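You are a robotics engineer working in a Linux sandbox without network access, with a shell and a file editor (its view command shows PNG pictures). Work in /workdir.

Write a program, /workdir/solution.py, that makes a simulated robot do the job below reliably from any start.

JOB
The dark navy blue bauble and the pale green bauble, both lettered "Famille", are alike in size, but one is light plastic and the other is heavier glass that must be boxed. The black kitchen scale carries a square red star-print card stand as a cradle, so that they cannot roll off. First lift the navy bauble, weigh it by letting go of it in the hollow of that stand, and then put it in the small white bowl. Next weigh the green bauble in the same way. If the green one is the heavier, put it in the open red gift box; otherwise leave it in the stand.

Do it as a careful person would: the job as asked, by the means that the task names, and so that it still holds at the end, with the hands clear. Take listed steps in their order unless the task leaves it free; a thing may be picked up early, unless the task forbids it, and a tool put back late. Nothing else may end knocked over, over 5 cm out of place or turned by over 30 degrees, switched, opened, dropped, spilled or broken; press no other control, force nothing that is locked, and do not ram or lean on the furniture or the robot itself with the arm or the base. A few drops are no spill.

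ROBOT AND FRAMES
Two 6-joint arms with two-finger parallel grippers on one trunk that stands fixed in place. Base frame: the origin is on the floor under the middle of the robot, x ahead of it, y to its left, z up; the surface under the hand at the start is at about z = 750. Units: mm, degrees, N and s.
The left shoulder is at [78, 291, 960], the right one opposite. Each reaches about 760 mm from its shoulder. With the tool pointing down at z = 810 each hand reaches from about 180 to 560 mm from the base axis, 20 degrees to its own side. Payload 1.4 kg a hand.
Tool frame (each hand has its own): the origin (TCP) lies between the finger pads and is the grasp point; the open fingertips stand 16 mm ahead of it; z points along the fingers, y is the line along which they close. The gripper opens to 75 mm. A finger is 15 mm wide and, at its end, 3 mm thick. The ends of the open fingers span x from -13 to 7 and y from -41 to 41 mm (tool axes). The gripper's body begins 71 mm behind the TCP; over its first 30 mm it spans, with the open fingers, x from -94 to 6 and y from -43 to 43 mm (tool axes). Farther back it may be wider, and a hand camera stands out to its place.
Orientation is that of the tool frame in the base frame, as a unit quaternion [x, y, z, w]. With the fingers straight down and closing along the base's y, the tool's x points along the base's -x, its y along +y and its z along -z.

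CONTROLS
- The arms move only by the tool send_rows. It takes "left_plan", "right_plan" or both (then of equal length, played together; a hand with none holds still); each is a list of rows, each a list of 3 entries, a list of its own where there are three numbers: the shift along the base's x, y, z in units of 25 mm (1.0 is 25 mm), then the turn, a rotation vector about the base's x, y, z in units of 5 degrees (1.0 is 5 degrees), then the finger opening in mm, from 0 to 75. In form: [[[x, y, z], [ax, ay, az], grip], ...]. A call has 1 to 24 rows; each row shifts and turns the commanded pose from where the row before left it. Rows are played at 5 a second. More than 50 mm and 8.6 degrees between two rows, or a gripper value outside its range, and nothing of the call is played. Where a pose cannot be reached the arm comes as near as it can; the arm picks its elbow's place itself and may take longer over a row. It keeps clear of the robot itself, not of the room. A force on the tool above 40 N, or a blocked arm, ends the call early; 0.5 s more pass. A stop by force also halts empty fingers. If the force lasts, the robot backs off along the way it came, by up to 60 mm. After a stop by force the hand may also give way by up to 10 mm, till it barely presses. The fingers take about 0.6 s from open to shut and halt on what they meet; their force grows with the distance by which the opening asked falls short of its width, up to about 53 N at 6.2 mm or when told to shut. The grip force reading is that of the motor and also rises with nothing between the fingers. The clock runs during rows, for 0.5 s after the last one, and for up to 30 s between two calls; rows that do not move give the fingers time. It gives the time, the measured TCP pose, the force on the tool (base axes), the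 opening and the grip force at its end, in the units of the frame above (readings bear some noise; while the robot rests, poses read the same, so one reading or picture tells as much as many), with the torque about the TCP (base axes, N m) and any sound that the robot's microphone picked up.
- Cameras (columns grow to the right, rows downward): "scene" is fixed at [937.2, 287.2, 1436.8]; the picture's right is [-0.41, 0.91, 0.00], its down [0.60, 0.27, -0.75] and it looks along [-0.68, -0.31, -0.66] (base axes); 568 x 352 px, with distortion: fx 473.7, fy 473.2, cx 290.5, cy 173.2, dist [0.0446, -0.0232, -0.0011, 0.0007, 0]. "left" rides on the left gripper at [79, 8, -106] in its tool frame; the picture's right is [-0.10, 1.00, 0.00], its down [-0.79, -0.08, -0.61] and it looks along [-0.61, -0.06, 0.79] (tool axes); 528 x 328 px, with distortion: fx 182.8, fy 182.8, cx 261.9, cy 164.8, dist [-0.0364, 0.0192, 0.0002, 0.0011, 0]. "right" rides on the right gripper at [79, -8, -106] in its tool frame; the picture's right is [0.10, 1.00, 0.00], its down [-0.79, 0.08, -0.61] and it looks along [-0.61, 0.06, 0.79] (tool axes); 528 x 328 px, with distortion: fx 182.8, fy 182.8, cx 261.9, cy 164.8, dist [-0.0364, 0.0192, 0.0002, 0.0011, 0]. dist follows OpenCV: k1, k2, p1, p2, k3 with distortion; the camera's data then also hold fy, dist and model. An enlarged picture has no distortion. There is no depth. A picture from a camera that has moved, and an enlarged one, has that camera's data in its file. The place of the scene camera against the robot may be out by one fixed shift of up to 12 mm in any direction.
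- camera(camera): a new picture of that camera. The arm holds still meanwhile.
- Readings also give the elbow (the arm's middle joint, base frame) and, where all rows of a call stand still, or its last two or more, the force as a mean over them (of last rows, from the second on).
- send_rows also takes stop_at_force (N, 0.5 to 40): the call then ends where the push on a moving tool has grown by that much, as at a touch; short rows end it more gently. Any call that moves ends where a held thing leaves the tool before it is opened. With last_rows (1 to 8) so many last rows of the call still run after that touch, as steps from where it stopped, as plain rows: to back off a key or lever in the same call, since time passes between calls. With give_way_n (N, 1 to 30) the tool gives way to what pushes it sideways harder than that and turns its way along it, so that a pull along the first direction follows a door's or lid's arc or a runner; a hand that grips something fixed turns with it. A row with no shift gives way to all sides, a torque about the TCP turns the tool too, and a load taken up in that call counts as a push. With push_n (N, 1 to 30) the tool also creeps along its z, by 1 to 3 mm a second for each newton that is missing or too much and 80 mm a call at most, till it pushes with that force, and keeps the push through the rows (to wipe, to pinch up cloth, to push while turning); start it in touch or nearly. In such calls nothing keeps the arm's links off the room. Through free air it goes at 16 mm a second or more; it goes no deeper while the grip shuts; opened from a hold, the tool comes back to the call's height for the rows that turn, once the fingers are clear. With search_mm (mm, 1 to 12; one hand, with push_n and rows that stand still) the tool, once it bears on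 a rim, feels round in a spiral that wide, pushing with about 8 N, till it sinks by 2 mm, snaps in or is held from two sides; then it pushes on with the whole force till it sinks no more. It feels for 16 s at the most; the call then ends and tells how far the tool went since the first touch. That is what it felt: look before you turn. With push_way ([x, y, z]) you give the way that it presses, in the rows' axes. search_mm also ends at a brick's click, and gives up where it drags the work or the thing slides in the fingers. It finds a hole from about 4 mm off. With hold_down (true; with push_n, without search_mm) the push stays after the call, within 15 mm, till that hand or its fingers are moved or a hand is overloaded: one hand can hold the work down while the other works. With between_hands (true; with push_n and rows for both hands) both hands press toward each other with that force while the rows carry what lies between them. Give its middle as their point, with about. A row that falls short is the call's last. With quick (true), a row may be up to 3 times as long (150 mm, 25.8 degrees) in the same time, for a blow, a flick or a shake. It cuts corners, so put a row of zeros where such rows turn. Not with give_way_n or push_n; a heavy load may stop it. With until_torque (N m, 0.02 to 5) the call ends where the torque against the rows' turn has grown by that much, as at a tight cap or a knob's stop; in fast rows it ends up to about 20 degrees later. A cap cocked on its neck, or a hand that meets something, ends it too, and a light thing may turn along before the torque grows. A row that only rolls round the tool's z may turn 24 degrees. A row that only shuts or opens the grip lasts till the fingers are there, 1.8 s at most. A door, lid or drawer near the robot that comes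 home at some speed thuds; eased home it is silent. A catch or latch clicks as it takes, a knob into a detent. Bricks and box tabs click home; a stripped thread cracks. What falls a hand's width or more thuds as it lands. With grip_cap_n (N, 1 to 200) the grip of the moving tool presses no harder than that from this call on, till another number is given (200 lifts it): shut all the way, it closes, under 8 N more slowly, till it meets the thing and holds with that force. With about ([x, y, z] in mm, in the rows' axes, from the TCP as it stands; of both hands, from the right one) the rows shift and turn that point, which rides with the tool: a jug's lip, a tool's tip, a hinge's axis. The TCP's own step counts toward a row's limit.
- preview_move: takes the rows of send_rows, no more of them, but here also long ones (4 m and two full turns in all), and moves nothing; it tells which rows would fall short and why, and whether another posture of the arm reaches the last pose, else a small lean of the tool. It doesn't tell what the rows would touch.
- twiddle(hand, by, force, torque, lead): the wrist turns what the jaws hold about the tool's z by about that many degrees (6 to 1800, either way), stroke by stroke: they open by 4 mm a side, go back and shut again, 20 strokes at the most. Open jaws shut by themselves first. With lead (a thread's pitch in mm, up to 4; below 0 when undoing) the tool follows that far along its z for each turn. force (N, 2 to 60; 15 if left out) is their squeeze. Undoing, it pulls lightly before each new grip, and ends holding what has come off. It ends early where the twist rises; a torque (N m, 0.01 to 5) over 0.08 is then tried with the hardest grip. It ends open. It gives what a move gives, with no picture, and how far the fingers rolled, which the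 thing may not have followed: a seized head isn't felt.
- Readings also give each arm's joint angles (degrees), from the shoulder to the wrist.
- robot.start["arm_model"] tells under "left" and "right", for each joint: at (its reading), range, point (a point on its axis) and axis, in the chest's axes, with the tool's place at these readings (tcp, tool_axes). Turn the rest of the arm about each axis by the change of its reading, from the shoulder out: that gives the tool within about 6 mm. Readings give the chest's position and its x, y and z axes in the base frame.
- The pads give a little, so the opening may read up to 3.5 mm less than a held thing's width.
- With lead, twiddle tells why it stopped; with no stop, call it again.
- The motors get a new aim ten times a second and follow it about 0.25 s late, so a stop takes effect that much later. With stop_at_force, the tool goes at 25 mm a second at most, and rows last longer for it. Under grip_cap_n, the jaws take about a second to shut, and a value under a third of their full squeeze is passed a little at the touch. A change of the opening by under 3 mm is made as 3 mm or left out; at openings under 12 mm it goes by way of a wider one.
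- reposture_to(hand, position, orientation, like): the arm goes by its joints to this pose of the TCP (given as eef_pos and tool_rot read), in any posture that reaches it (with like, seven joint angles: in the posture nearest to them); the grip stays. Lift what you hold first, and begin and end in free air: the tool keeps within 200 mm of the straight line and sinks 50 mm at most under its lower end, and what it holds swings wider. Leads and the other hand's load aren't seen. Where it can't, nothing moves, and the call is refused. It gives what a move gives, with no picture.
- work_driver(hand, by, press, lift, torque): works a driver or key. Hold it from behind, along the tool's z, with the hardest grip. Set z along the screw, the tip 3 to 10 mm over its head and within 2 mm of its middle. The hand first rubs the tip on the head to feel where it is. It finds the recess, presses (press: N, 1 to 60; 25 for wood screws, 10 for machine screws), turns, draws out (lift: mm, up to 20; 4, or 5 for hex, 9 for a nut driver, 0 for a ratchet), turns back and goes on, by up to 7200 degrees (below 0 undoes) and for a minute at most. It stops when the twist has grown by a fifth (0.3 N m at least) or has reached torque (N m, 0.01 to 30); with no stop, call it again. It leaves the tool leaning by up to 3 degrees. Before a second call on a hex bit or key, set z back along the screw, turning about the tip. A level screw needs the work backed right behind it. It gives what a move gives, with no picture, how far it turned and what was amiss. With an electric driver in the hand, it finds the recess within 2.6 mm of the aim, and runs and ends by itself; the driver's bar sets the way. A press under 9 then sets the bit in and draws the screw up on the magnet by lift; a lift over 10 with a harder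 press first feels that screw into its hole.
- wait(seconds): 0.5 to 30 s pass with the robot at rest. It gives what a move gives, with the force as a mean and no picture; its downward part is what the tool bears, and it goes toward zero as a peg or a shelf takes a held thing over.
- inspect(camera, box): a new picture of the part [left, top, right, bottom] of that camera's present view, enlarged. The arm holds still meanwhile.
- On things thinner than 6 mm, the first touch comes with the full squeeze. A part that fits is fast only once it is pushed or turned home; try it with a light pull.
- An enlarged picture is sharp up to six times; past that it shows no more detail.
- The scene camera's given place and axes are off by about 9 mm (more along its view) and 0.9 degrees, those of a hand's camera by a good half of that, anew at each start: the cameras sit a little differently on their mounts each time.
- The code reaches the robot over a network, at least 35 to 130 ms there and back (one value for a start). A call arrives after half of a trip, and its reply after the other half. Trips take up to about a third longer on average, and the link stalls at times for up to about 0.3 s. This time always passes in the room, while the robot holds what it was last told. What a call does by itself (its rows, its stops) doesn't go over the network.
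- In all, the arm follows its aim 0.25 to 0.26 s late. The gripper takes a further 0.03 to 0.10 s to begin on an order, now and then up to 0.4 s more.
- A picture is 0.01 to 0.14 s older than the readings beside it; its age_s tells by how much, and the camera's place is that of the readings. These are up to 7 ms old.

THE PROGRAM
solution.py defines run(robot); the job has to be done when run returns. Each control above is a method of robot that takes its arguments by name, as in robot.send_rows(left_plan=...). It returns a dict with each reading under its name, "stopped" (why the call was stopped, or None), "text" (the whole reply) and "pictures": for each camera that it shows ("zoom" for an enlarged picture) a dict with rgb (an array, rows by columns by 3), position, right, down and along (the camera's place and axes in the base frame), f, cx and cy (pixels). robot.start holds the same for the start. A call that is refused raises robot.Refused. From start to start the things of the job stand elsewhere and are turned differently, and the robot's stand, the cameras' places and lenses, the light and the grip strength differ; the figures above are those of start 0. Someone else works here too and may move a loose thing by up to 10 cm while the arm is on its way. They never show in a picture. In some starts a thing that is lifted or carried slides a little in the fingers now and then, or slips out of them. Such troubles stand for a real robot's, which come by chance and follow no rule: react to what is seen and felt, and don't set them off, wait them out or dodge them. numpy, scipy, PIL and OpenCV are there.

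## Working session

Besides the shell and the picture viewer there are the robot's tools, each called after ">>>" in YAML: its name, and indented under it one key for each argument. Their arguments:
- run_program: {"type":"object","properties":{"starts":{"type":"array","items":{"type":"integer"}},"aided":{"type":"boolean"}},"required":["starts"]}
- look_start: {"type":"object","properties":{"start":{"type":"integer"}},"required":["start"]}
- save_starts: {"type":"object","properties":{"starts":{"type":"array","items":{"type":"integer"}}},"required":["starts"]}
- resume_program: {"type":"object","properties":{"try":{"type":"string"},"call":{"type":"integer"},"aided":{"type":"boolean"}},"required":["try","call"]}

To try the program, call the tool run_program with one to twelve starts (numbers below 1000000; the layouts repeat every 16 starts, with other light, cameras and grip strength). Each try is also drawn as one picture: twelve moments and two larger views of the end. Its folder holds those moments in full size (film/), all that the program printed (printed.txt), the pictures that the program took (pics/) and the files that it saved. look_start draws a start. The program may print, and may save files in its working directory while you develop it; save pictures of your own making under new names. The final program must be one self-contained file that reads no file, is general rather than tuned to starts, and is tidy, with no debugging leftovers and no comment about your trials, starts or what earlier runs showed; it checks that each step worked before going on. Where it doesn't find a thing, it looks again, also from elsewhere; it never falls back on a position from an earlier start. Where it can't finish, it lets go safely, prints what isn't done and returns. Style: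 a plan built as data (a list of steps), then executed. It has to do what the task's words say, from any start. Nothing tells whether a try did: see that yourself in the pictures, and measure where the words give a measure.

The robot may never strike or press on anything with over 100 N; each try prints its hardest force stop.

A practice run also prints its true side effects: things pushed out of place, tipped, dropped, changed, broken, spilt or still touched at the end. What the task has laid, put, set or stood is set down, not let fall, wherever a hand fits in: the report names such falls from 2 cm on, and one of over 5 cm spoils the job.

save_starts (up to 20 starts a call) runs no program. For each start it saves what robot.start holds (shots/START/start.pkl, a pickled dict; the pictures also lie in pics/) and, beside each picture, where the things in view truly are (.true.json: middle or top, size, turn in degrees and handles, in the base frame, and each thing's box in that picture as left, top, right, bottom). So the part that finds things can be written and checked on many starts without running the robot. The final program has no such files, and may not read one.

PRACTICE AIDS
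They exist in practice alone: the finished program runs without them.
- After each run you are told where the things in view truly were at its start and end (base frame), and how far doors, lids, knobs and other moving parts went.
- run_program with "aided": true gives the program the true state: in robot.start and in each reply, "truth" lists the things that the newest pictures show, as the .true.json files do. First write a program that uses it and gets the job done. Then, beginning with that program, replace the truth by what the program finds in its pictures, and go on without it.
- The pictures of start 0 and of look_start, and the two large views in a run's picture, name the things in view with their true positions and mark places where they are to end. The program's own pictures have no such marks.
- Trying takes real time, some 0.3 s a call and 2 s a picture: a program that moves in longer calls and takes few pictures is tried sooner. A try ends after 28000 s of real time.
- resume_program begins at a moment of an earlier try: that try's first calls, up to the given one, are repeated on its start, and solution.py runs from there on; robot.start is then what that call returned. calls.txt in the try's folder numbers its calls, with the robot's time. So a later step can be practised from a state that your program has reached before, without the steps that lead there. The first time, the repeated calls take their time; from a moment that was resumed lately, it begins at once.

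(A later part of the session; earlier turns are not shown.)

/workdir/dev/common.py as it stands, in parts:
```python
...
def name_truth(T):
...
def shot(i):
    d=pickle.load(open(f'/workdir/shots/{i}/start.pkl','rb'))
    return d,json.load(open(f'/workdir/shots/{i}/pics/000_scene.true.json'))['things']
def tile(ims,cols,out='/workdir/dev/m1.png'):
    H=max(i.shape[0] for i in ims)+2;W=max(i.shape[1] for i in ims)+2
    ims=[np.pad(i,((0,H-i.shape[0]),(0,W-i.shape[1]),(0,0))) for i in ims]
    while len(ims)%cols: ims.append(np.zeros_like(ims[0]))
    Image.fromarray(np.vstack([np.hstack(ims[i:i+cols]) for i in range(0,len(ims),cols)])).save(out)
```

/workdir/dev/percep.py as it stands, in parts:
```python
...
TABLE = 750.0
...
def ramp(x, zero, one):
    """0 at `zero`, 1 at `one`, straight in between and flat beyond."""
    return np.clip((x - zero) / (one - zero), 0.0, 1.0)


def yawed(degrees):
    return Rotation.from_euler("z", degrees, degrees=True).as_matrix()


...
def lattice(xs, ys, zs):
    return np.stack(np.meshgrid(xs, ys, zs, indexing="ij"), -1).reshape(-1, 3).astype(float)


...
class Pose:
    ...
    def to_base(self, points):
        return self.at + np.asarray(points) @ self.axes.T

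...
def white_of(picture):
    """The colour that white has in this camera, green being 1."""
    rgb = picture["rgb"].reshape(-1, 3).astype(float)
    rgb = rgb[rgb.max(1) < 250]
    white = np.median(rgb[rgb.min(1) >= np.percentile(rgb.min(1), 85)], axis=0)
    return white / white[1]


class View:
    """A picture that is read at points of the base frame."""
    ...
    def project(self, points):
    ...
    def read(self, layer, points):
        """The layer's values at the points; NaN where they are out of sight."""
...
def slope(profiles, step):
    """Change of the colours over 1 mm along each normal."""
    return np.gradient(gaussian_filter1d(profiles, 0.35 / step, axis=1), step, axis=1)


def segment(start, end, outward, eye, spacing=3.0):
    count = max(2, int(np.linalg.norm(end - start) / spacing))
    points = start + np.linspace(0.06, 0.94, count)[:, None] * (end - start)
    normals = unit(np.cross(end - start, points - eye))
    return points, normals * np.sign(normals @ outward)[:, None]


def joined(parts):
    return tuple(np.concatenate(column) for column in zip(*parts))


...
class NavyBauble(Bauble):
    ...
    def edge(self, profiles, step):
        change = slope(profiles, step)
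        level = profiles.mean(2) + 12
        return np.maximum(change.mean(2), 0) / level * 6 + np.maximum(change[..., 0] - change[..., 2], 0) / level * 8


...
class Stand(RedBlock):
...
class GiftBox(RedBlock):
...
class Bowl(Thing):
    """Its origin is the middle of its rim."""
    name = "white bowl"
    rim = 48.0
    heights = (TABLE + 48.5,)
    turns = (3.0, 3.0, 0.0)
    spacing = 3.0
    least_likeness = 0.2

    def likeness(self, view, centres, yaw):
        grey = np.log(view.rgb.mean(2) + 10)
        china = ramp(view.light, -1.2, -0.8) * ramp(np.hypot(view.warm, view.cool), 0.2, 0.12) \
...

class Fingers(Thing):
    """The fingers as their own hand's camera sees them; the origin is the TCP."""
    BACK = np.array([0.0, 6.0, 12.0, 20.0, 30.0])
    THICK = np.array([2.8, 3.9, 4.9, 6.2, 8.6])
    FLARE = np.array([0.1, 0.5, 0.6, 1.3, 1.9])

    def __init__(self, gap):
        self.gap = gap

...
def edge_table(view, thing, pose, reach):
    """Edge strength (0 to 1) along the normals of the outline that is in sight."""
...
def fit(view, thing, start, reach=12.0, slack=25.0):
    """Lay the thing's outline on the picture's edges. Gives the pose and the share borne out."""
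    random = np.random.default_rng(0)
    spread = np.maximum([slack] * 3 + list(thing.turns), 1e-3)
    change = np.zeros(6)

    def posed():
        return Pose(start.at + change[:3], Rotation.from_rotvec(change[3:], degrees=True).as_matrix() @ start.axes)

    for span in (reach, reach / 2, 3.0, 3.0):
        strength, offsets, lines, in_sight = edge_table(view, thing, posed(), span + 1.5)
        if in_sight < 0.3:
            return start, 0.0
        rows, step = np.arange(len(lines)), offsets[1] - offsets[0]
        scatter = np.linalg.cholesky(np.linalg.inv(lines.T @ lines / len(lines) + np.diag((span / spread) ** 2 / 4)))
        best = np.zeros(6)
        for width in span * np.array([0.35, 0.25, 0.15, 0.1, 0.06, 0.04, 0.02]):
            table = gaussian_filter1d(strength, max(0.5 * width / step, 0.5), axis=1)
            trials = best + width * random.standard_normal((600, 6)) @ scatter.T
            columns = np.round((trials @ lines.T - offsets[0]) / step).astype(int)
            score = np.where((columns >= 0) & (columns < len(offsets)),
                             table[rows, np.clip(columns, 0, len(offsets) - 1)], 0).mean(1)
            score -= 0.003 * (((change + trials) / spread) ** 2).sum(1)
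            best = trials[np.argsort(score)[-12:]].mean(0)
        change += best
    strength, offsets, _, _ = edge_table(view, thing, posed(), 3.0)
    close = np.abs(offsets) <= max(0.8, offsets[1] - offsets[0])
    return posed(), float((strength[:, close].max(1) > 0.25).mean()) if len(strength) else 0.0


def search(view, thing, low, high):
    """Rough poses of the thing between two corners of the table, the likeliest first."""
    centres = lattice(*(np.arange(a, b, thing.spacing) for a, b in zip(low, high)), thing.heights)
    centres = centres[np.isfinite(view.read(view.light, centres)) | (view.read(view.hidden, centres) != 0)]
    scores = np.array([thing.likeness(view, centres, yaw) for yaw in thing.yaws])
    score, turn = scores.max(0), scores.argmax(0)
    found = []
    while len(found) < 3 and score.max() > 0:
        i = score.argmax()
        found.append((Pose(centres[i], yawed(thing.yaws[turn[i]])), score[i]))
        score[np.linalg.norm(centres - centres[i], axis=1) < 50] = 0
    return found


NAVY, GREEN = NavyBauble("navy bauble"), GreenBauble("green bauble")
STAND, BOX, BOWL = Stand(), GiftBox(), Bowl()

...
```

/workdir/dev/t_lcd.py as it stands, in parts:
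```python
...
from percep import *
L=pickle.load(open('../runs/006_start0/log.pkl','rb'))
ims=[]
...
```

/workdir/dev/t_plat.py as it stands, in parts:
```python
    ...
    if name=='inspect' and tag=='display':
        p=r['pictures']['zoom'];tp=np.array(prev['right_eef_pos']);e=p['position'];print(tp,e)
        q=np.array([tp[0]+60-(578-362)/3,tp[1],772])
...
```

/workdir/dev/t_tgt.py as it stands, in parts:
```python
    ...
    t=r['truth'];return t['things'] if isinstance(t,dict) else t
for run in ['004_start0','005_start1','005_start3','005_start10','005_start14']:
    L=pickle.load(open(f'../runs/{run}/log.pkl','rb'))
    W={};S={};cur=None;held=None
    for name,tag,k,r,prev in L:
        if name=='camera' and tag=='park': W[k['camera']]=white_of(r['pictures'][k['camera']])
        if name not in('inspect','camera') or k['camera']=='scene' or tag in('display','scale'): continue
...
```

```bash
cd /workdir/dev; python - <<'EOF'
s=open('percep.py').read()
s=s.replace('''        change = slope(profiles, step)
        return np.maximum(change[..., 1] - change[..., 0], 0) / 12
''','''        redness = (profiles[..., 0] - profiles[..., 1]) / (profiles[..., 0] + profiles[..., 1] + 20)
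        return np.maximum(-slope(redness, step), 0) * 16
''')
s=s.replace('rim = 48.0','rim = 49.2')
s=s.replace('''class Fingers(Thing):''','''class Display(Thing):
    """The scale's pale green display; its long side is x."""
    name = "scale's display"
    half = np.array([30.0, 12.5, 0.0])
    heights = (TABLE + 23.0,)
    yaws = tuple(np.arange(0.0, 180.0, 15.0))
    turns = (3.0, 3.0, 10.0)
    spacing = 4.0

    def likeness(self, view, centres, yaw):
        def share(layer, points):
            return view.share(layer, centres[:, None] + points @ yawed(yaw).T)

        lit = ramp(view.warm, -0.015, -0.05) * ramp(view.warm, -0.25, -0.18) * ramp(view.cool, 0.0, -0.025) \\
            * ramp(view.light, -1.3, -0.9)
        margin = np.concatenate([lattice((-26, 26), (-7, 0, 7), [0]), lattice((-16, 0, 16), (-9, 9), [0])])
        around = np.concatenate([lattice((-37, 37), (-7, 7), [0]), lattice((-22, 0, 22), (-19, 19), [0])])
        return share(lit, margin) * share(ramp(view.light, -0.6, -1.1) * (1 - view.red), around)

    def outline(self, pose, eye):
        corners = pose.to_base(self.half * [[1, 1, 0], [-1, 1, 0], [-1, -1, 0], [1, -1, 0]])
        return joined([segment(a, b, a + b - 2 * pose.at, eye, 1.5) for a, b in zip(corners, np.roll(corners, 1, 0))])

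    def edge(self, profiles, step):
        return np.maximum(-slope(profiles[..., 1], step), 0) / 25


class Fingers(Thing):''')
s=s.replace("STAND, BOX, BOWL = Stand(), GiftBox(), Bowl()","STAND, BOX, BOWL, DISPLAY = Stand(), GiftBox(), Bowl(), Display()")
s=s.replace("    centres = centres[np.isfinite(view.read(view.light, centres)) | (view.read(view.hidden, centres) != 0)]\n","    pixels = view.project(centres)\n    centres = centres[((pixels >= 0) & (pixels < view.light.shape[::-1])).all(1)]\n    if not len(centres):\n        return []\n")
open('percep.py','w').write(s)
EOF
python t_tgt.py 005_start14 | grep -v 'at bowl' | grep -E 'start14|start10|bowl' | cut -c1-150 | grep -E 'near|at box'
cat > t_lcd2.py <<'EOF'
from common import *
from percep import *
ims=[];out=[]
lab=[12]*10+[32,75,68,99,225,242,226,327,432,336,325,309,315,314,307,292,248,268,225,255,208,194,245,197]
def rect(v,pose,s=4):
    g=lattice(np.arange(-30,30,1/s)+.5/s,-np.arange(-12.5,12.5,1/s)-.5/s,[0]).reshape(60*s,25*s,3).transpose(1,0,2)
    return v.read(v.rgb[...,1],pose.to_base(g))
for run in ['006_start0','004_start0','005_start1','005_start3','005_start10','005_start14']:
    L=pickle.load(open(f'../runs/{run}/log.pkl','rb'));W=None;n=0
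    for name,tag,k,r,prev in L:
        if name=='camera' and tag in('digits','scale'):
            full=r['pictures']['right']
            if W is None: W=white_of(full)
        if name=='camera' and tag=='park' and k['camera']=='right': W=white_of(r['pictures']['right'])
        if name=='inspect' and tag in('digits','display'):
            tp=np.array(prev['right_eef_pos'])[:2]
            v=View(full,W);f=search(v,DISPLAY,tp-200,tp+200)
            v=View(r['pictures']['zoom'],W)
            if not f: print(run,'none');continue
            pose,sup=fit(v,DISPLAY,f[0][0],8,15)
            print(run,[round(float(a[1]),2) for a in f],pose.at,round(pose.yaw),np.degrees(pose.axes[:2,2]),round(sup,2))
            if pose.axes[0,1]<0: pose=Pose(pose.at,pose.axes@yawed(180))
            im=rect(v,pose);ims.append(np.repeat(np.nan_to_num(im).clip(0,255).astype(np.uint8)[...,None],3,2))
            out.append((im,lab[n] if run[:3]=='006' else (24,28)[n],sup));n+=1
tile(ims,6);pickle.dump(out,open('lcd.pkl','wb'))
EOF
python t_lcd2.py | awk 'NR%4==1 || NR>34'
```

```text
004_start0 l navy near bowl cam like 0.28 sup 1.00 rel [ -1.    1.3 -43.4] true [  0.    1.  -44.5] err [-1.   0.3  1.1] tilt [2.8 0.6] 0.1s
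004_start0 l navy near bowl ins like 0.31 sup 1.00 rel [ -1.    1.3 -43.2] true [  0.    1.  -44.5] err [-1.   0.3  1.3] tilt [2.6 0.6] 0.1s
005_start1 l navy near bowl cam like 0.27 sup 1.00 rel [  2.7   2.7 -38.5] true [  1.    1.  -39.5] err [1.7 1.7 1. ] tilt [-0.1 -1.2] 0.1s
005_start1 l navy near bowl ins like 0.23 sup 1.00 rel [  2.1   2.8 -37.4] true [  1.    1.  -39.5] err [1.1 1.8 2.1] tilt [ 0.1 -1.7] 0.1s
005_start3 l navy near bowl cam like 0.25 sup 1.00 rel [  3.4  -3.7 -39.6] true [  4.   -4.  -41.5] err [-0.6  0.3  1.9] tilt [2.1 2.5] 0.1s
005_start3 l navy near bowl ins like 0.22 sup 1.00 rel [  3.7  -3.5 -39.8] true [  4.   -4.  -41.5] err [-0.3  0.5  1.7] tilt [1.1 2.6] 0.1s
005_start10 r navy near stand cam like 0.48 sup 1.00 rel [  5.2  -5.7 -50.6] true [ 10.   -4.  -53.5] err [-4.8 -1.7  2.9] tilt [1.9 2.3] 0.1s
005_start10 r navy near stand ins like 0.48 sup 1.00 rel [  5.3  -5.  -50.5] true [ 10.   -4.  -53.5] err [-4.7 -1.   3. ] tilt [2.6 4.4] 0.1s
005_start10 l navy near bowl cam like 0.24 sup 1.00 rel [ -2.    0.5 -40.4] true [  0.    1.  -42.5] err [-2.  -0.5  2.1] tilt [2.9 0.8] 0.1s
005_start10 l navy near bowl ins like 0.27 sup 1.00 rel [ -0.8   0.8 -42.5] true [  0.    1.  -42.5] err [-0.8 -0.2 -0. ] tilt [ 1.8 -0.5] 0.1s
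005_start10 r green near stand cam like 0.59 sup 1.00 rel [  0.9 -14.3 -43.8] true [  7.  -13.  -47.5] err [-6.1 -1.3  3.7] tilt [2.  3.4] 0.1s
005_start10 r green near stand ins like 0.53 sup 1.00 rel [  0.9 -13.6 -44. ] true [  7.  -13.  -47.5] err [-6.1 -0.6  3.5] tilt [2.4 4.6] 0.1s
005_start10 r green near box cam like 0.60 sup 1.00 rel [ 12.4  -5.5 -25.2] true [ 12.  -6. -23.] err [ 0.4  0.5 -2.2] tilt [3.8 1.1] 0.1s
005_start10 r green near box ins like 0.53 sup 0.99 rel [ 12.1  -5.6 -23.3] true [ 12.  -6. -23.] err [ 0.1  0.4 -0.3] tilt [3.2 0.4] 0.1s
005_start10 r green at box cam like 0.32 sup 0.59 rel [  8.4 -20.3  40.4] true [12. -4. 22.] err [ -3.6 -16.3  18.4] tilt [-0.4 -5.1] 0.1s
005_start10 r green at box ins like 0.35 sup 0.68 rel [13.5 -7.4 27. ] true [12. -4. 22.] err [ 1.5 -3.4  5. ] tilt [ 2.8 -0.5] 0.1s
005_start14 r navy near stand cam like 0.56 sup 1.00 rel [ -4.1   4.9 -47.7] true [ -4.    0.  -64.5] err [-0.1  4.9 16.8] tilt [1.8 1.5] 0.1s
005_start14 r navy near stand ins like 0.49 sup 1.00 rel [ -3.9   5.2 -48.4] true [ -4.    0.  -64.5] err [ 0.1  5.2 16.1] tilt [1.3 0.4] 0.1s
005_start14 l navy near bowl cam like 0.27 sup 0.76 rel [-46.8 -33.2 -31.7] true [ -1.   -2.  -44.5] err [-45.8 -31.2  12.8] tilt [ 3.  -2.4] 0.1s
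005_start14 l navy near bowl ins like 0.25 sup 1.00 rel [ -3.8  -3.2 -42.5] true [ -1.   -2.  -44.5] err [-2.8 -1.2  2. ] tilt [3.7 2.6] 0.1s
005_start14 r green near stand cam like 0.55 sup 1.00 rel [ -4.7   1.  -39.8] true [ -2.    3.  -45.5] err [-2.7 -2.   5.7] tilt [1.  0.8] 0.1s
005_start14 r green near stand ins like 0.48 sup 1.00 rel [ -4.6   1.4 -40. ] true [ -2.    3.  -45.5] err [-2.6 -1.6  5.5] tilt [1.6 0.6] 0.1s
005_start14 r green near box cam like 0.36 sup 0.28 rel [ 66.8 -20.1   4.5] true [ -43. -199.  -10.] err [109.8 178.9  14.5] tilt [-2.6 -0.5] 0.1s
005_start14 r green near box ins like 0.39 sup 0.34 rel [36.1 -9.5  1.7] true [ -43. -199.  -10.] err [ 79.1 189.5  11.7] tilt [ 2.2 -1.9] 0.1s
006_start0 [0.9, 0.2, 0.19] [274.4  82.9 770.4] 89 [ 0.3 -0.6] 1.0
006_start0 [0.9, 0.24, 0.19] [274.7  82.7 770.7] 90 [ 1.1 -0.5] 1.0
006_start0 [0.9, 0.24, 0.2] [274.8  83.1 770.4] 89 [ 1.3 -0.5] 1.0
006_start0 [0.82, 0.3, 0.18] [274.9  82.2 768.2] 89 [-0.7 -2.2] 0.88
006_start0 [0.81, 0.21, 0.2] [274.8  81.9 768.1] 90 [-0.2 -2.4] 0.87
006_start0 [0.82, 0.21, 0.21] [274.8  82.6 767.7] 89 [-0.  -2.6] 0.87
006_start0 [0.81, 0.22, 0.21] [274.8  82.5 767.8] 90 [ 0.4 -2.6] 0.88
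006_start0 [0.81, 0.21, 0.21] [275.1  82.1 768.3] 89 [-0.9 -2.5] 0.86
006_start0 [0.81, 0.29, 0.17] [275.3  81.4 768.7] 89 [-0.7 -2.4] 0.87
004_start0 [0.79, 0.26, 0.16] [272.2  82.2 770.2] 90 [ 0.5 -0.4] 1.0
004_start0 [0.79, 0.25, 0.18] [272.   82.6 769.2] 90 [ 0.6 -1.1] 1.0
005_start1 [0.97, 0.2, 0.2] [224.   81.7 770.6] 93 [ 0.5 -2.1] 1.0
005_start1 [0.97, 0.59, 0.26] [224.4  81.7 771.1] 93 [ 0.5 -2.3] 1.0
005_start3 [0.59, 0.18, 0.14] [177.2  81.6 766.5] 92 [-0.2 -1.3] 0.59
005_start3 [0.01] [-147.2   20.9  773. ] 45 [0. 0.] 0.0
005_start10 [0.92, 0.2, 0.15] [224.   58.8 762.1] 88 [ 0.1 -1.6] 1.0
005_start10 [0.92, 0.64, 0.22] [224.   58.8 761.1] 88 [-0.4 -1.6] 1.0
005_start14 [1.0, 0.25, 0.21] [267.7 141.7 780.8] 87 [ 0.2 -2.2] 1.0
005_start14 [1.0, 0.5, 0.26] [267.  141.1 780.3] 87 [ 0.7 -2.6] 1.0
```

```bash
cd /workdir/dev; python - <<'EOF'
s=open('percep.py').read()
s=s.replace('''        redness = (profiles[..., 0] - profiles[..., 1]) / (profiles[..., 0] + profiles[..., 1] + 20)
        return np.maximum(-slope(redness, step), 0) * 16
''','''        excess = profiles[..., 0] - profiles[..., 1]
        redness = np.nan_to_num(excess / (profiles[..., 0] + profiles[..., 1] + 20))
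        beyond = np.minimum(np.arange(profiles.shape[1]) + round(2.5 / step), profiles.shape[1] - 1)
        return np.maximum(-slope(excess, step), 0) / 10 * ramp(redness[:, beyond], 0.3, 0.18)
''')
s=s.replace("edge_table(view, thing, posed(), span + 1.5)","edge_table(view, thing, posed(), span + 3)").replace("edge_table(view, thing, posed(), 3.0)","edge_table(view, thing, posed(), 4.0)")
open('percep.py','w').write(s)
EOF
python t_tgt.py 005_start14 | grep -v 'bowl' | cut -c1-150 | grep -E ' ins ' | grep -E 'near|at '; python t_lcd2.py >/dev/null
```

```text
004_start0 r navy near stand ins like 0.48 sup 1.00 rel [ -2.   -2.5 -52.8] true [  2.   -4.  -52.5] err [-4.   1.5 -0.3] tilt [1.8 1.9] 0.1s
004_start0 r navy at stand ins like 0.46 sup 1.00 rel [ -0.2  -2.9 -25.9] true [  2.   -4.  -25.5] err [-2.2  1.1 -0.4] tilt [2.2 2.5] 0.1s
004_start0 r green near stand ins like 0.47 sup 1.00 rel [ -1.4  -4.2 -47.6] true [  1.   -4.  -50.5] err [-2.4 -0.2  2.9] tilt [1.8 2. ] 0.1s
004_start0 r green at stand ins like 0.46 sup 1.00 rel [ -0.8  -3.8 -23.7] true [  2.   -4.  -25.5] err [-2.8  0.2  1.8] tilt [1.6 1.8] 0.1s
004_start0 r green near box ins like 0.55 sup 1.00 rel [  0.4  -1.4 -23.8] true [  2.  -3. -24.] err [-1.6  1.6  0.2] tilt [ 2.4 -1. ] 0.1s
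004_start0 r green at box ins like 0.20 sup 1.00 rel [ 4.2 -6.2 23.2] true [ 4. -7. 23.] err [0.2 0.8 0.2] tilt [ 2.6 -0.8] 0.1s
005_start1 r navy near stand ins like 0.47 sup 1.00 rel [ -0.4  -0.2 -53.3] true [  0.   -1.  -55.5] err [-0.4  0.8  2.2] tilt [1.3 1.5] 0.1s
005_start1 r navy at stand ins like 0.46 sup 1.00 rel [ -1.3   0.8 -28.4] true [  0.    0.  -30.5] err [-1.3  0.8  2.1] tilt [0.2 2.2] 0.1s
005_start1 r green near stand ins like 0.44 sup 1.00 rel [ -2.   -0.4 -48.5] true [  0.    1.  -51.5] err [-2.  -1.4  3. ] tilt [0.  1.6] 0.1s
005_start1 r green at stand ins like 0.47 sup 1.00 rel [ -2.5  -1.2 -23.5] true [  0.    1.  -27.5] err [-2.5 -2.2  4. ] tilt [-0.5  1.4] 0.1s
005_start1 r green near box ins like 0.64 sup 0.99 rel [ -6.    0.2 -22.9] true [ -3.   1. -24.] err [-3.  -0.8  1.1] tilt [ 1.  -0.6] 0.1s
005_start1 r green at box ins like 0.22 sup 1.00 rel [-5.4 -5.9 26.7] true [-3. -3. 25.] err [-2.4 -2.9  1.7] tilt [ 0.9 -4.5] 0.1s
005_start3 r navy near stand ins like 0.50 sup 1.00 rel [  1.   -0.4 -52. ] true [  2.   -1.  -54.5] err [-1.   0.6  2.5] tilt [0.  1.8] 0.1s
005_start3 r navy at stand ins like 0.45 sup 1.00 rel [  1.   -0.9 -26.9] true [  2.   -2.  -29.5] err [-1.   1.1  2.6] tilt [-0.3  1.8] 0.1s
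005_start10 r navy near stand ins like 0.48 sup 1.00 rel [  6.   -4.8 -51.3] true [ 10.   -4.  -53.5] err [-4.  -0.8  2.2] tilt [2.8 4.1] 0.1s
005_start10 r navy at stand ins like 0.46 sup 1.00 rel [  6.3  -5.7 -27.6] true [  8.   -6.  -28.5] err [-1.7  0.3  0.9] tilt [2.8 3. ] 0.1s
005_start10 r green near stand ins like 0.53 sup 1.00 rel [  2.8 -13.5 -45.8] true [  7.  -13.  -47.5] err [-4.2 -0.5  1.7] tilt [3.5 3.8] 0.1s
005_start10 r green at stand ins like 0.41 sup 1.00 rel [  2.8 -11.5 -25.9] true [  6.  -11.  -25.5] err [-3.2 -0.5 -0.4] tilt [3.3 3.4] 0.1s
005_start10 r green near box ins like 0.54 sup 1.00 rel [ 11.8  -5.6 -23.3] true [ 12.  -6. -23.] err [-0.2  0.4 -0.3] tilt [3.3 0.6] 0.1s
005_start10 r green at box ins like 0.33 sup 0.00 rel [ 12.  -36.   29.1] true [12. -4. 22.] err [  0.  -32.    7.1] tilt [0. 0.] 0.0s
005_start14 r navy near stand ins like 0.49 sup 1.00 rel [ -3.5   5.6 -48.5] true [ -4.    0.  -64.5] err [ 0.5  5.6 16. ] tilt [1.5 0.2] 0.1s
005_start14 r navy at stand ins like 0.47 sup 1.00 rel [ -2.2   4.9 -23.1] true [ -4.   -1.  -40.5] err [ 1.8  5.9 17.4] tilt [ 1.4 -0.1] 0.1s
005_start14 r green near stand ins like 0.48 sup 1.00 rel [ -4.3   1.9 -40.6] true [ -2.    3.  -45.5] err [-2.3 -1.1  4.9] tilt [ 1.3 -0.2] 0.1s
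005_start14 r green at stand ins like 0.50 sup 1.00 rel [ -5.5  -2.8 -21. ] true [ -4.    0.  -25.5] err [-1.5 -2.8  4.5] tilt [ 1.4 -0.1] 0.1s
005_start14 r green near box ins like 0.39 sup 0.12 rel [50.1 -6.  -6. ] true [ -43. -199.  -10.] err [ 93.1 193.    4. ] tilt [1.3 2.7] 0.1s
```

View /workdir/dev/m1.png

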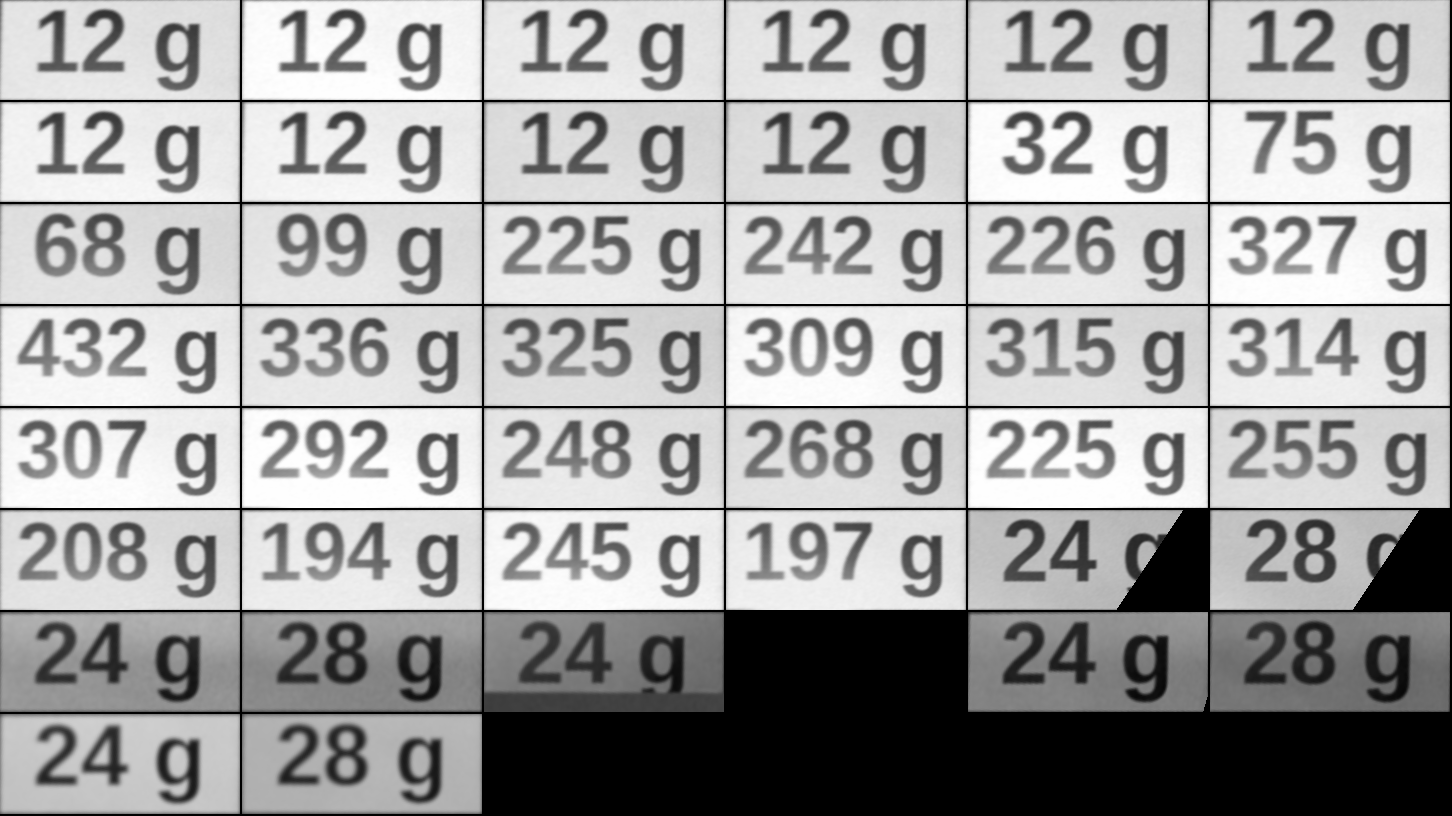

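```bash
cd /workdir/dev; cat > t_gly.py <<'EOF'
from common import *
D=pickle.load(open('lcd.pkl','rb'))
acc={c:[] for c in '0123456789g'}
for im,lab,sup in D[:34]:
    g=cv2.GaussianBlur(im[4:-4,4:-4].astype(np.float32),(0,0),.8)
    k=np.ones((25,25),np.uint8)
    bg=cv2.morphologyEx(g,cv2.MORPH_CLOSE,k);dep=bg-g
    loc=cv2.blur(cv2.dilate(dep,np.ones((15,15),np.uint8)),(7,7))
    ink=dep/np.maximum(loc,0.45*dep.max())
    n,l,st,_=cv2.connectedComponentsWithStats((ink>.5).astype(np.uint8))
    st=sorted([s for s in st[1:] if s[4]>200],key=lambda s:s[0]);t=str(lab)+'g'
    if len(st)!=len(t): print('skip',lab);continue
    for c,(x,y,w,h,a) in zip(t,st):
        s=h/120;M=np.array([[s,0,x+w/2-.5-49.5*s],[0,s,y-.5+.5*s]],np.float32)
        acc[c].append(cv2.warpAffine(np.clip(ink,0,1),M,(100,120),flags=cv2.INTER_LINEAR|cv2.WARP_INVERSE_MAP))
    if lab in(12,225):print(lab,[s[:4] for s in st])
rows=['']*12
for c,a in acc.items():
    m=cv2.resize(np.mean(a,0)[:,5:95],(9,12),interpolation=cv2.INTER_AREA)
    for i in range(12): rows[i]+=''.join('.+#'[int(v>.3)+int(v>.65)] for v in m[i])+' '
print({c:len(a) for c,a in acc.items()});print('\n'.join(r.rstrip() for r in rows))
EOF
python t_gly.py | tail -16
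```

```text
12 [array([34,  7, 39, 61], dtype=int32), array([79,  6, 41, 62], dtype=int32), array([152,  20,  43,  67], dtype=int32)]
225 [array([15,  9, 38, 57], dtype=int32), array([59,  8, 39, 58], dtype=int32), array([104,   8,  39,  58], dtype=int32), array([172,  21,  40,  62], dtype=int32)]
225 [array([15,  9, 38, 57], dtype=int32), array([59,  8, 39, 58], dtype=int32), array([104,   8,  39,  58], dtype=int32), array([172,  21,  40,  62], dtype=int32)]
{'0': 3, '1': 14, '2': 29, '3': 10, '4': 6, '5': 8, '6': 4, '7': 4, '8': 4, '9': 6, 'g': 34}
..+###+.. ...###... ..+###+.. ..+###+.. ....+##+. .#######. ..+###+.. +#######+ ..+###+.. ..+###+.. ..###++#+
.+#####+. .+####... .+######. .+######. ....###+. .###++++. .+#####+. +#######+ .###+###. .######+. .###+###+
.##+.+##. .#++##... .##+..##+ .##...##. ...+###+. .##...... .##+..#+. ......##. .##...##. +##..+##. .##...##+
.##...##. ...+##... .++...##+ ......##. ..+#+##+. .##...... .##...... .....+#+. .##...##. +##...##. +##...##+
+##...##+ ...+##... .....+##. .....+##. ..##.##+. .######.. +##.+++.. ....+##.. .##+.+##. +##...##+ +##...##+
+##...##+ ...+##... ....+##+. ...+###.. .+#+.##+. .#######. +######+. ....##+.. ..#####.. +##+.+##+ +##...##+
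+##...##+ ...+##... ...+##+.. ...+###+. +#+..##+. .++..+##+ +##+.+##. ...+##... .+##+##+. .#######+ .##+.+##+
+##...##+ ...+##... ..+##+... ......##+ ##+.+##+. ......##+ +##...##+ ...##+... +##...##+ ..+#++##+ .+######+
.##...##. ...+##... .+##+.... .++...##+ ######### ......##+ +##...##+ ...##.... +#+...##+ ......##. ..+++.##+
.##+.+##. ...+##... .##+..... +##...##+ +++++##++ +##..+##+ .##+..##. ..+##.... +##...##+ .##..+##. .++...##.
.+#####+. .#######+ +#######+ .#######. .....##+. .######+. .+#####+. ..+#+.... .###+###. .######+. .###+###.
..+###+.. +#######+ +#######+ ..+###+.. .....+#+. ..+###+.. ..+###+.. ..+#+.... ..+###+.. ..+###+.. ..+###+..
```

```bash
cd /workdir/dev; cat > t_tall.py <<'EOF'
from common import *
seen={}
for i in range(16):
    d,T=shot(i);tr=name_truth(T);o=tr['navy'][:2]-[541,-47]
    for c in('scene','left','right'):
        for t in json.load(open(f'../shots/{i}/pics/000_{c}.true.json'))['things']:
            if 'foot_top_z' in t and t['name']!='bauble cap':
                p=np.array(t['centre'][:2])-o
                key=(t['name'],round(p[0]/25),round(p[1]/25))
                if t['name'] not in('gift box','weighing bowl'): seen[key]=(p,t['size'],t['foot_top_z'])
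    print(i,o,tr['box'],tr['bowl'],tr['stand'],d['left_eef_pos'],d['right_eef_pos'])
for k,v in sorted(seen.items(),key=lambda a:a[1][0][1]): print(k[0],*v)
EOF
python t_tall.py
python - <<'EOF'
import pickle,numpy as np
np.set_printoptions(precision=0,suppress=True,linewidth=200)
E=[]
for run in ['005_start1','005_start3','005_start10','005_start14']:
    L=pickle.load(open(f'/workdir/runs/{run}/log.pkl','rb'));cmd={}
    for n,t,k,r,prev in L:
        if n!='send_rows':continue
        h='left' if 'left_plan' in k else 'right'
        cmd.setdefault(h,np.array(prev[h+'_eef_pos']))
        cmd[h]=cmd[h]+25*np.sum([a[0] for a in k[h+'_plan']],0)
        if r['stopped']:break
        E.append(np.r_[cmd[h]-r[h+'_eef_pos'],r[h+'_force']])
print(np.percentile(E,[0,2,10,50,90,98,100],axis=0))
EOF
```

```text
0 [0. 0.] [373. -99. 754.  -7.] [368. 269. 754.  99.] [381.  81. 785. -93.] [289.0, 166.2, 998.5] [309.8, -120.9, 952.2]
1 [-50.   0.] [ 340. -109.  754.   86.] [299. 285. 754. -68.] [331.  81. 785. -93.] [351.5, 177.9, 952.7] [343.4, -502.4, 954.1]
2 [-50.   1.] [345. -97. 754. -94.] [304. 298. 754. 104.] [331.  81. 785. -93.] [291.4, 162.4, 1005.1] [275.8, -443.1, 989.1]
3 [-100.    0.] [245. -85. 754. -67.] [310. 233. 754.   5.] [281.  81. 785. -93.] [359.4, 163.0, 952.4] [310.2, -119.6, 952.5]
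4 [0. 0.] [335. -79. 754. -82.] [348. 286. 754. 122.] [381.  81. 785. -93.] [307.8, 125.8, 952.9] [345.4, -500.4, 952.1]
5 [-50.   0.] [ 304. -105.  754.   29.] [337. 268. 754. -38.] [331.  81. 785. -93.] [307.6, 126.0, 952.5] [272.9, -446.9, 995.6]
6 [-50.   0.] [ 308. -106.  754.  171.] [321. 270. 754.  87.] [331.  81. 785. -93.] [290.2, 162.8, 989.7] [313.7, -114.7, 952.6]
7 [-50. -49.] [ 312. -161.  754.   88.] [306. 210. 754. 101.] [331.  31. 785. -93.] [313.2, 119.4, 982.5] [343.8, -194.7, 952.4]
8 [-100.    1.] [ 248. -101.  754.   79.] [273. 263. 754. -29.] [281.  81. 785. -93.] [353.6, 173.0, 952.3] [317.7, -101.3, 952.8]
9 [-50.   1.] [ 295. -106.  754. -166.] [327. 247. 754. 152.] [331.  81. 785. -93.] [340.6, 198.8, 952.4] [271.4, -448.9, 1001.8]
[[-24. -30. -72. -15. -13.  -4.]
 [ -6. -10. -37. -10.  -9.  -3.]
 [ -2.  -2.  -8.  -5.  -5.  -2.]
 [ -0.   0.  -2.  -0.  -0.   1.]
 [  2.   3.   5.   5.   4.   2.]
 [110.  21.  10.   8.   8.   3.]
 [164.  35.  11.  12.  11.  16.]]Traceback (most recent call last):
  File "/workdir/dev/t_tall.py", line 11, in <module>
    print(i,o,tr['box'],tr['bowl'],tr['stand'],d['left_eef_pos'],d['right_eef_pos'])
              ~~^^^^^^^
KeyError: 'box'
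```

```bash
cd /workdir/dev; sed -i "s/    print(i,o,tr\['box'\].*/    if i>9: print(i,o,tr.get('box'),tr.get('bowl'))/" t_tall.py; python t_tall.py
```

```text
10 [-50.   1.] None [365. 238. 754.  -8.]
11 [-50.   0.] [344. -99. 754. -74.] [322. 248. 754.  44.]
12 [0. 0.] [362. -91. 754. -36.] [385. 264. 754.  -5.]
13 [-50.  51.] [281. -46. 754. -84.] [ 281.  339.  754. -121.]
14 [ 0. 50.] [332. -63. 754.  79.] [ 344.  315.  754. -136.]
15 [0. 0.] [ 376. -106.  754.   -1.] [ 339.  288.  754. -158.]
bauble [ 430. -689.] [59.0, 59.0, 64.0] [751.0, 842.0]
bauble [ 429. -572.] [60.0, 60.0, 65.0] [750.0, 844.0]
speckled card stand [ 439. -560.] [109.0, 109.0, 21.0] [750.0, 771.0]
eighteen euro price card [ 335. -548.] [101.0, 75.0, 6.0] [750.0, 756.0]
bauble [ 541. -515.] [61.0, 61.0, 66.0] [753.0, 842.0]
speckled card stand [ 552. -502.] [109.0, 109.0, 21.0] [750.0, 771.0]
acrylic disc [ 400. -456.] [76.0, 76.0, 2.0] [750.0, 752.0]
wooden peg [ 263. -413.] [32.0, 34.0, 15.0] [739.0, 753.0]
acrylic disc [ 367. -353.] [80.0, 80.0, 2.0] [750.0, 752.0]
acrylic disc [ 444. -288.] [80.0, 80.0, 2.0] [750.0, 752.0]
acrylic disc [ 444. -287.] [80.0, 80.0, 2.0] [750.0, 752.0]
christmas disc price card [ 377. -234.] [74.0, 51.0, 74.0] [750.0, 824.0]
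bauble [ 553. -223.] [60.0, 60.0, 65.0] [754.0, 825.0]
bauble [ 570. -153.] [58.0, 58.0, 63.0] [751.0, 822.0]
bauble [541. -47.] [60.0, 60.0, 65.0] [776.0, 851.0]
bauble [642. -45.] [60.0, 60.0, 65.0] [764.0, 838.0]
bauble [549.  69.] [57.0, 57.0, 62.0] [751.0, 822.0]
kitchen scale [363.  80.] [170.0, 220.0, 18.0] [749.0, 774.0]
star-print card stand [381.  81.] [109.0, 109.0, 21.0] [768.0, 794.0]
```

```bash
cd /workdir/dev; python - <<'EOF'
import pickle
d=pickle.load(open('../shots/3/start.pkl','rb'))
m=d['arm_model']; print(type(m), m.keys()); print(m['left'] if not isinstance(m['left'],dict) else {k:(v[:2] if isinstance(v,list) and isinstance(v[0],dict) else v) for k,v in m['left'].items()})
for i in range(0,20,3):
    d=pickle.load(open(f'../shots/{i}/start.pkl','rb')); print(d['chest position'],end=' ')
EOF
```

```text
<class 'dict'> dict_keys(['left', 'right'])
{'at': [21.62, 21.58, 0.0, 85.09, 73.17, 89.67, 21.58], 'range': [[-148.0, 173.0], [-88.0, 118.0], [0.0, 0.0], [2.0, 175.0], [-88.0, 88.0], [2.0, 178.0], [-118.0, 118.0]], 'point': [[60.0, 300.0, -40.9], [78.6, 292.6, 0.0], [78.6, 292.6, 0.0], [168.8, 256.8, 245.5], [403.0, 164.0, 232.7], [440.0, 149.4, 158.8], [403.3, 163.7, 123.4]], 'axis': [[0.0, 0.0, -1.0], [0.3685, 0.9296, 0.0], [0.0, 0.0, 0.0], [0.3685, 0.9296, 0.0], [0.3685, 0.9296, 0.0], [0.9296, -0.3685, 0.0029], [-0.0006, 0.0064, 1.0]], 'slides': [False, False, False, False, False, False, False], 'tcp': [359.3, 162.9, -7.6], 'tool_axes': [[-1.0, 0.0008, -0.0006], [0.0008, 1.0, -0.0064], [0.0006, -0.0064, -1.0]]}
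[0.1, -0.1, 959.9] [-0.1, 0.0, 959.9] [-0.0, -0.1, 959.9] [0.0, 0.2, 959.9] [-0.1, 0.0, 960.1] [-0.2, 0.1, 960.2] [0.0, -0.0, 960.1] 
```

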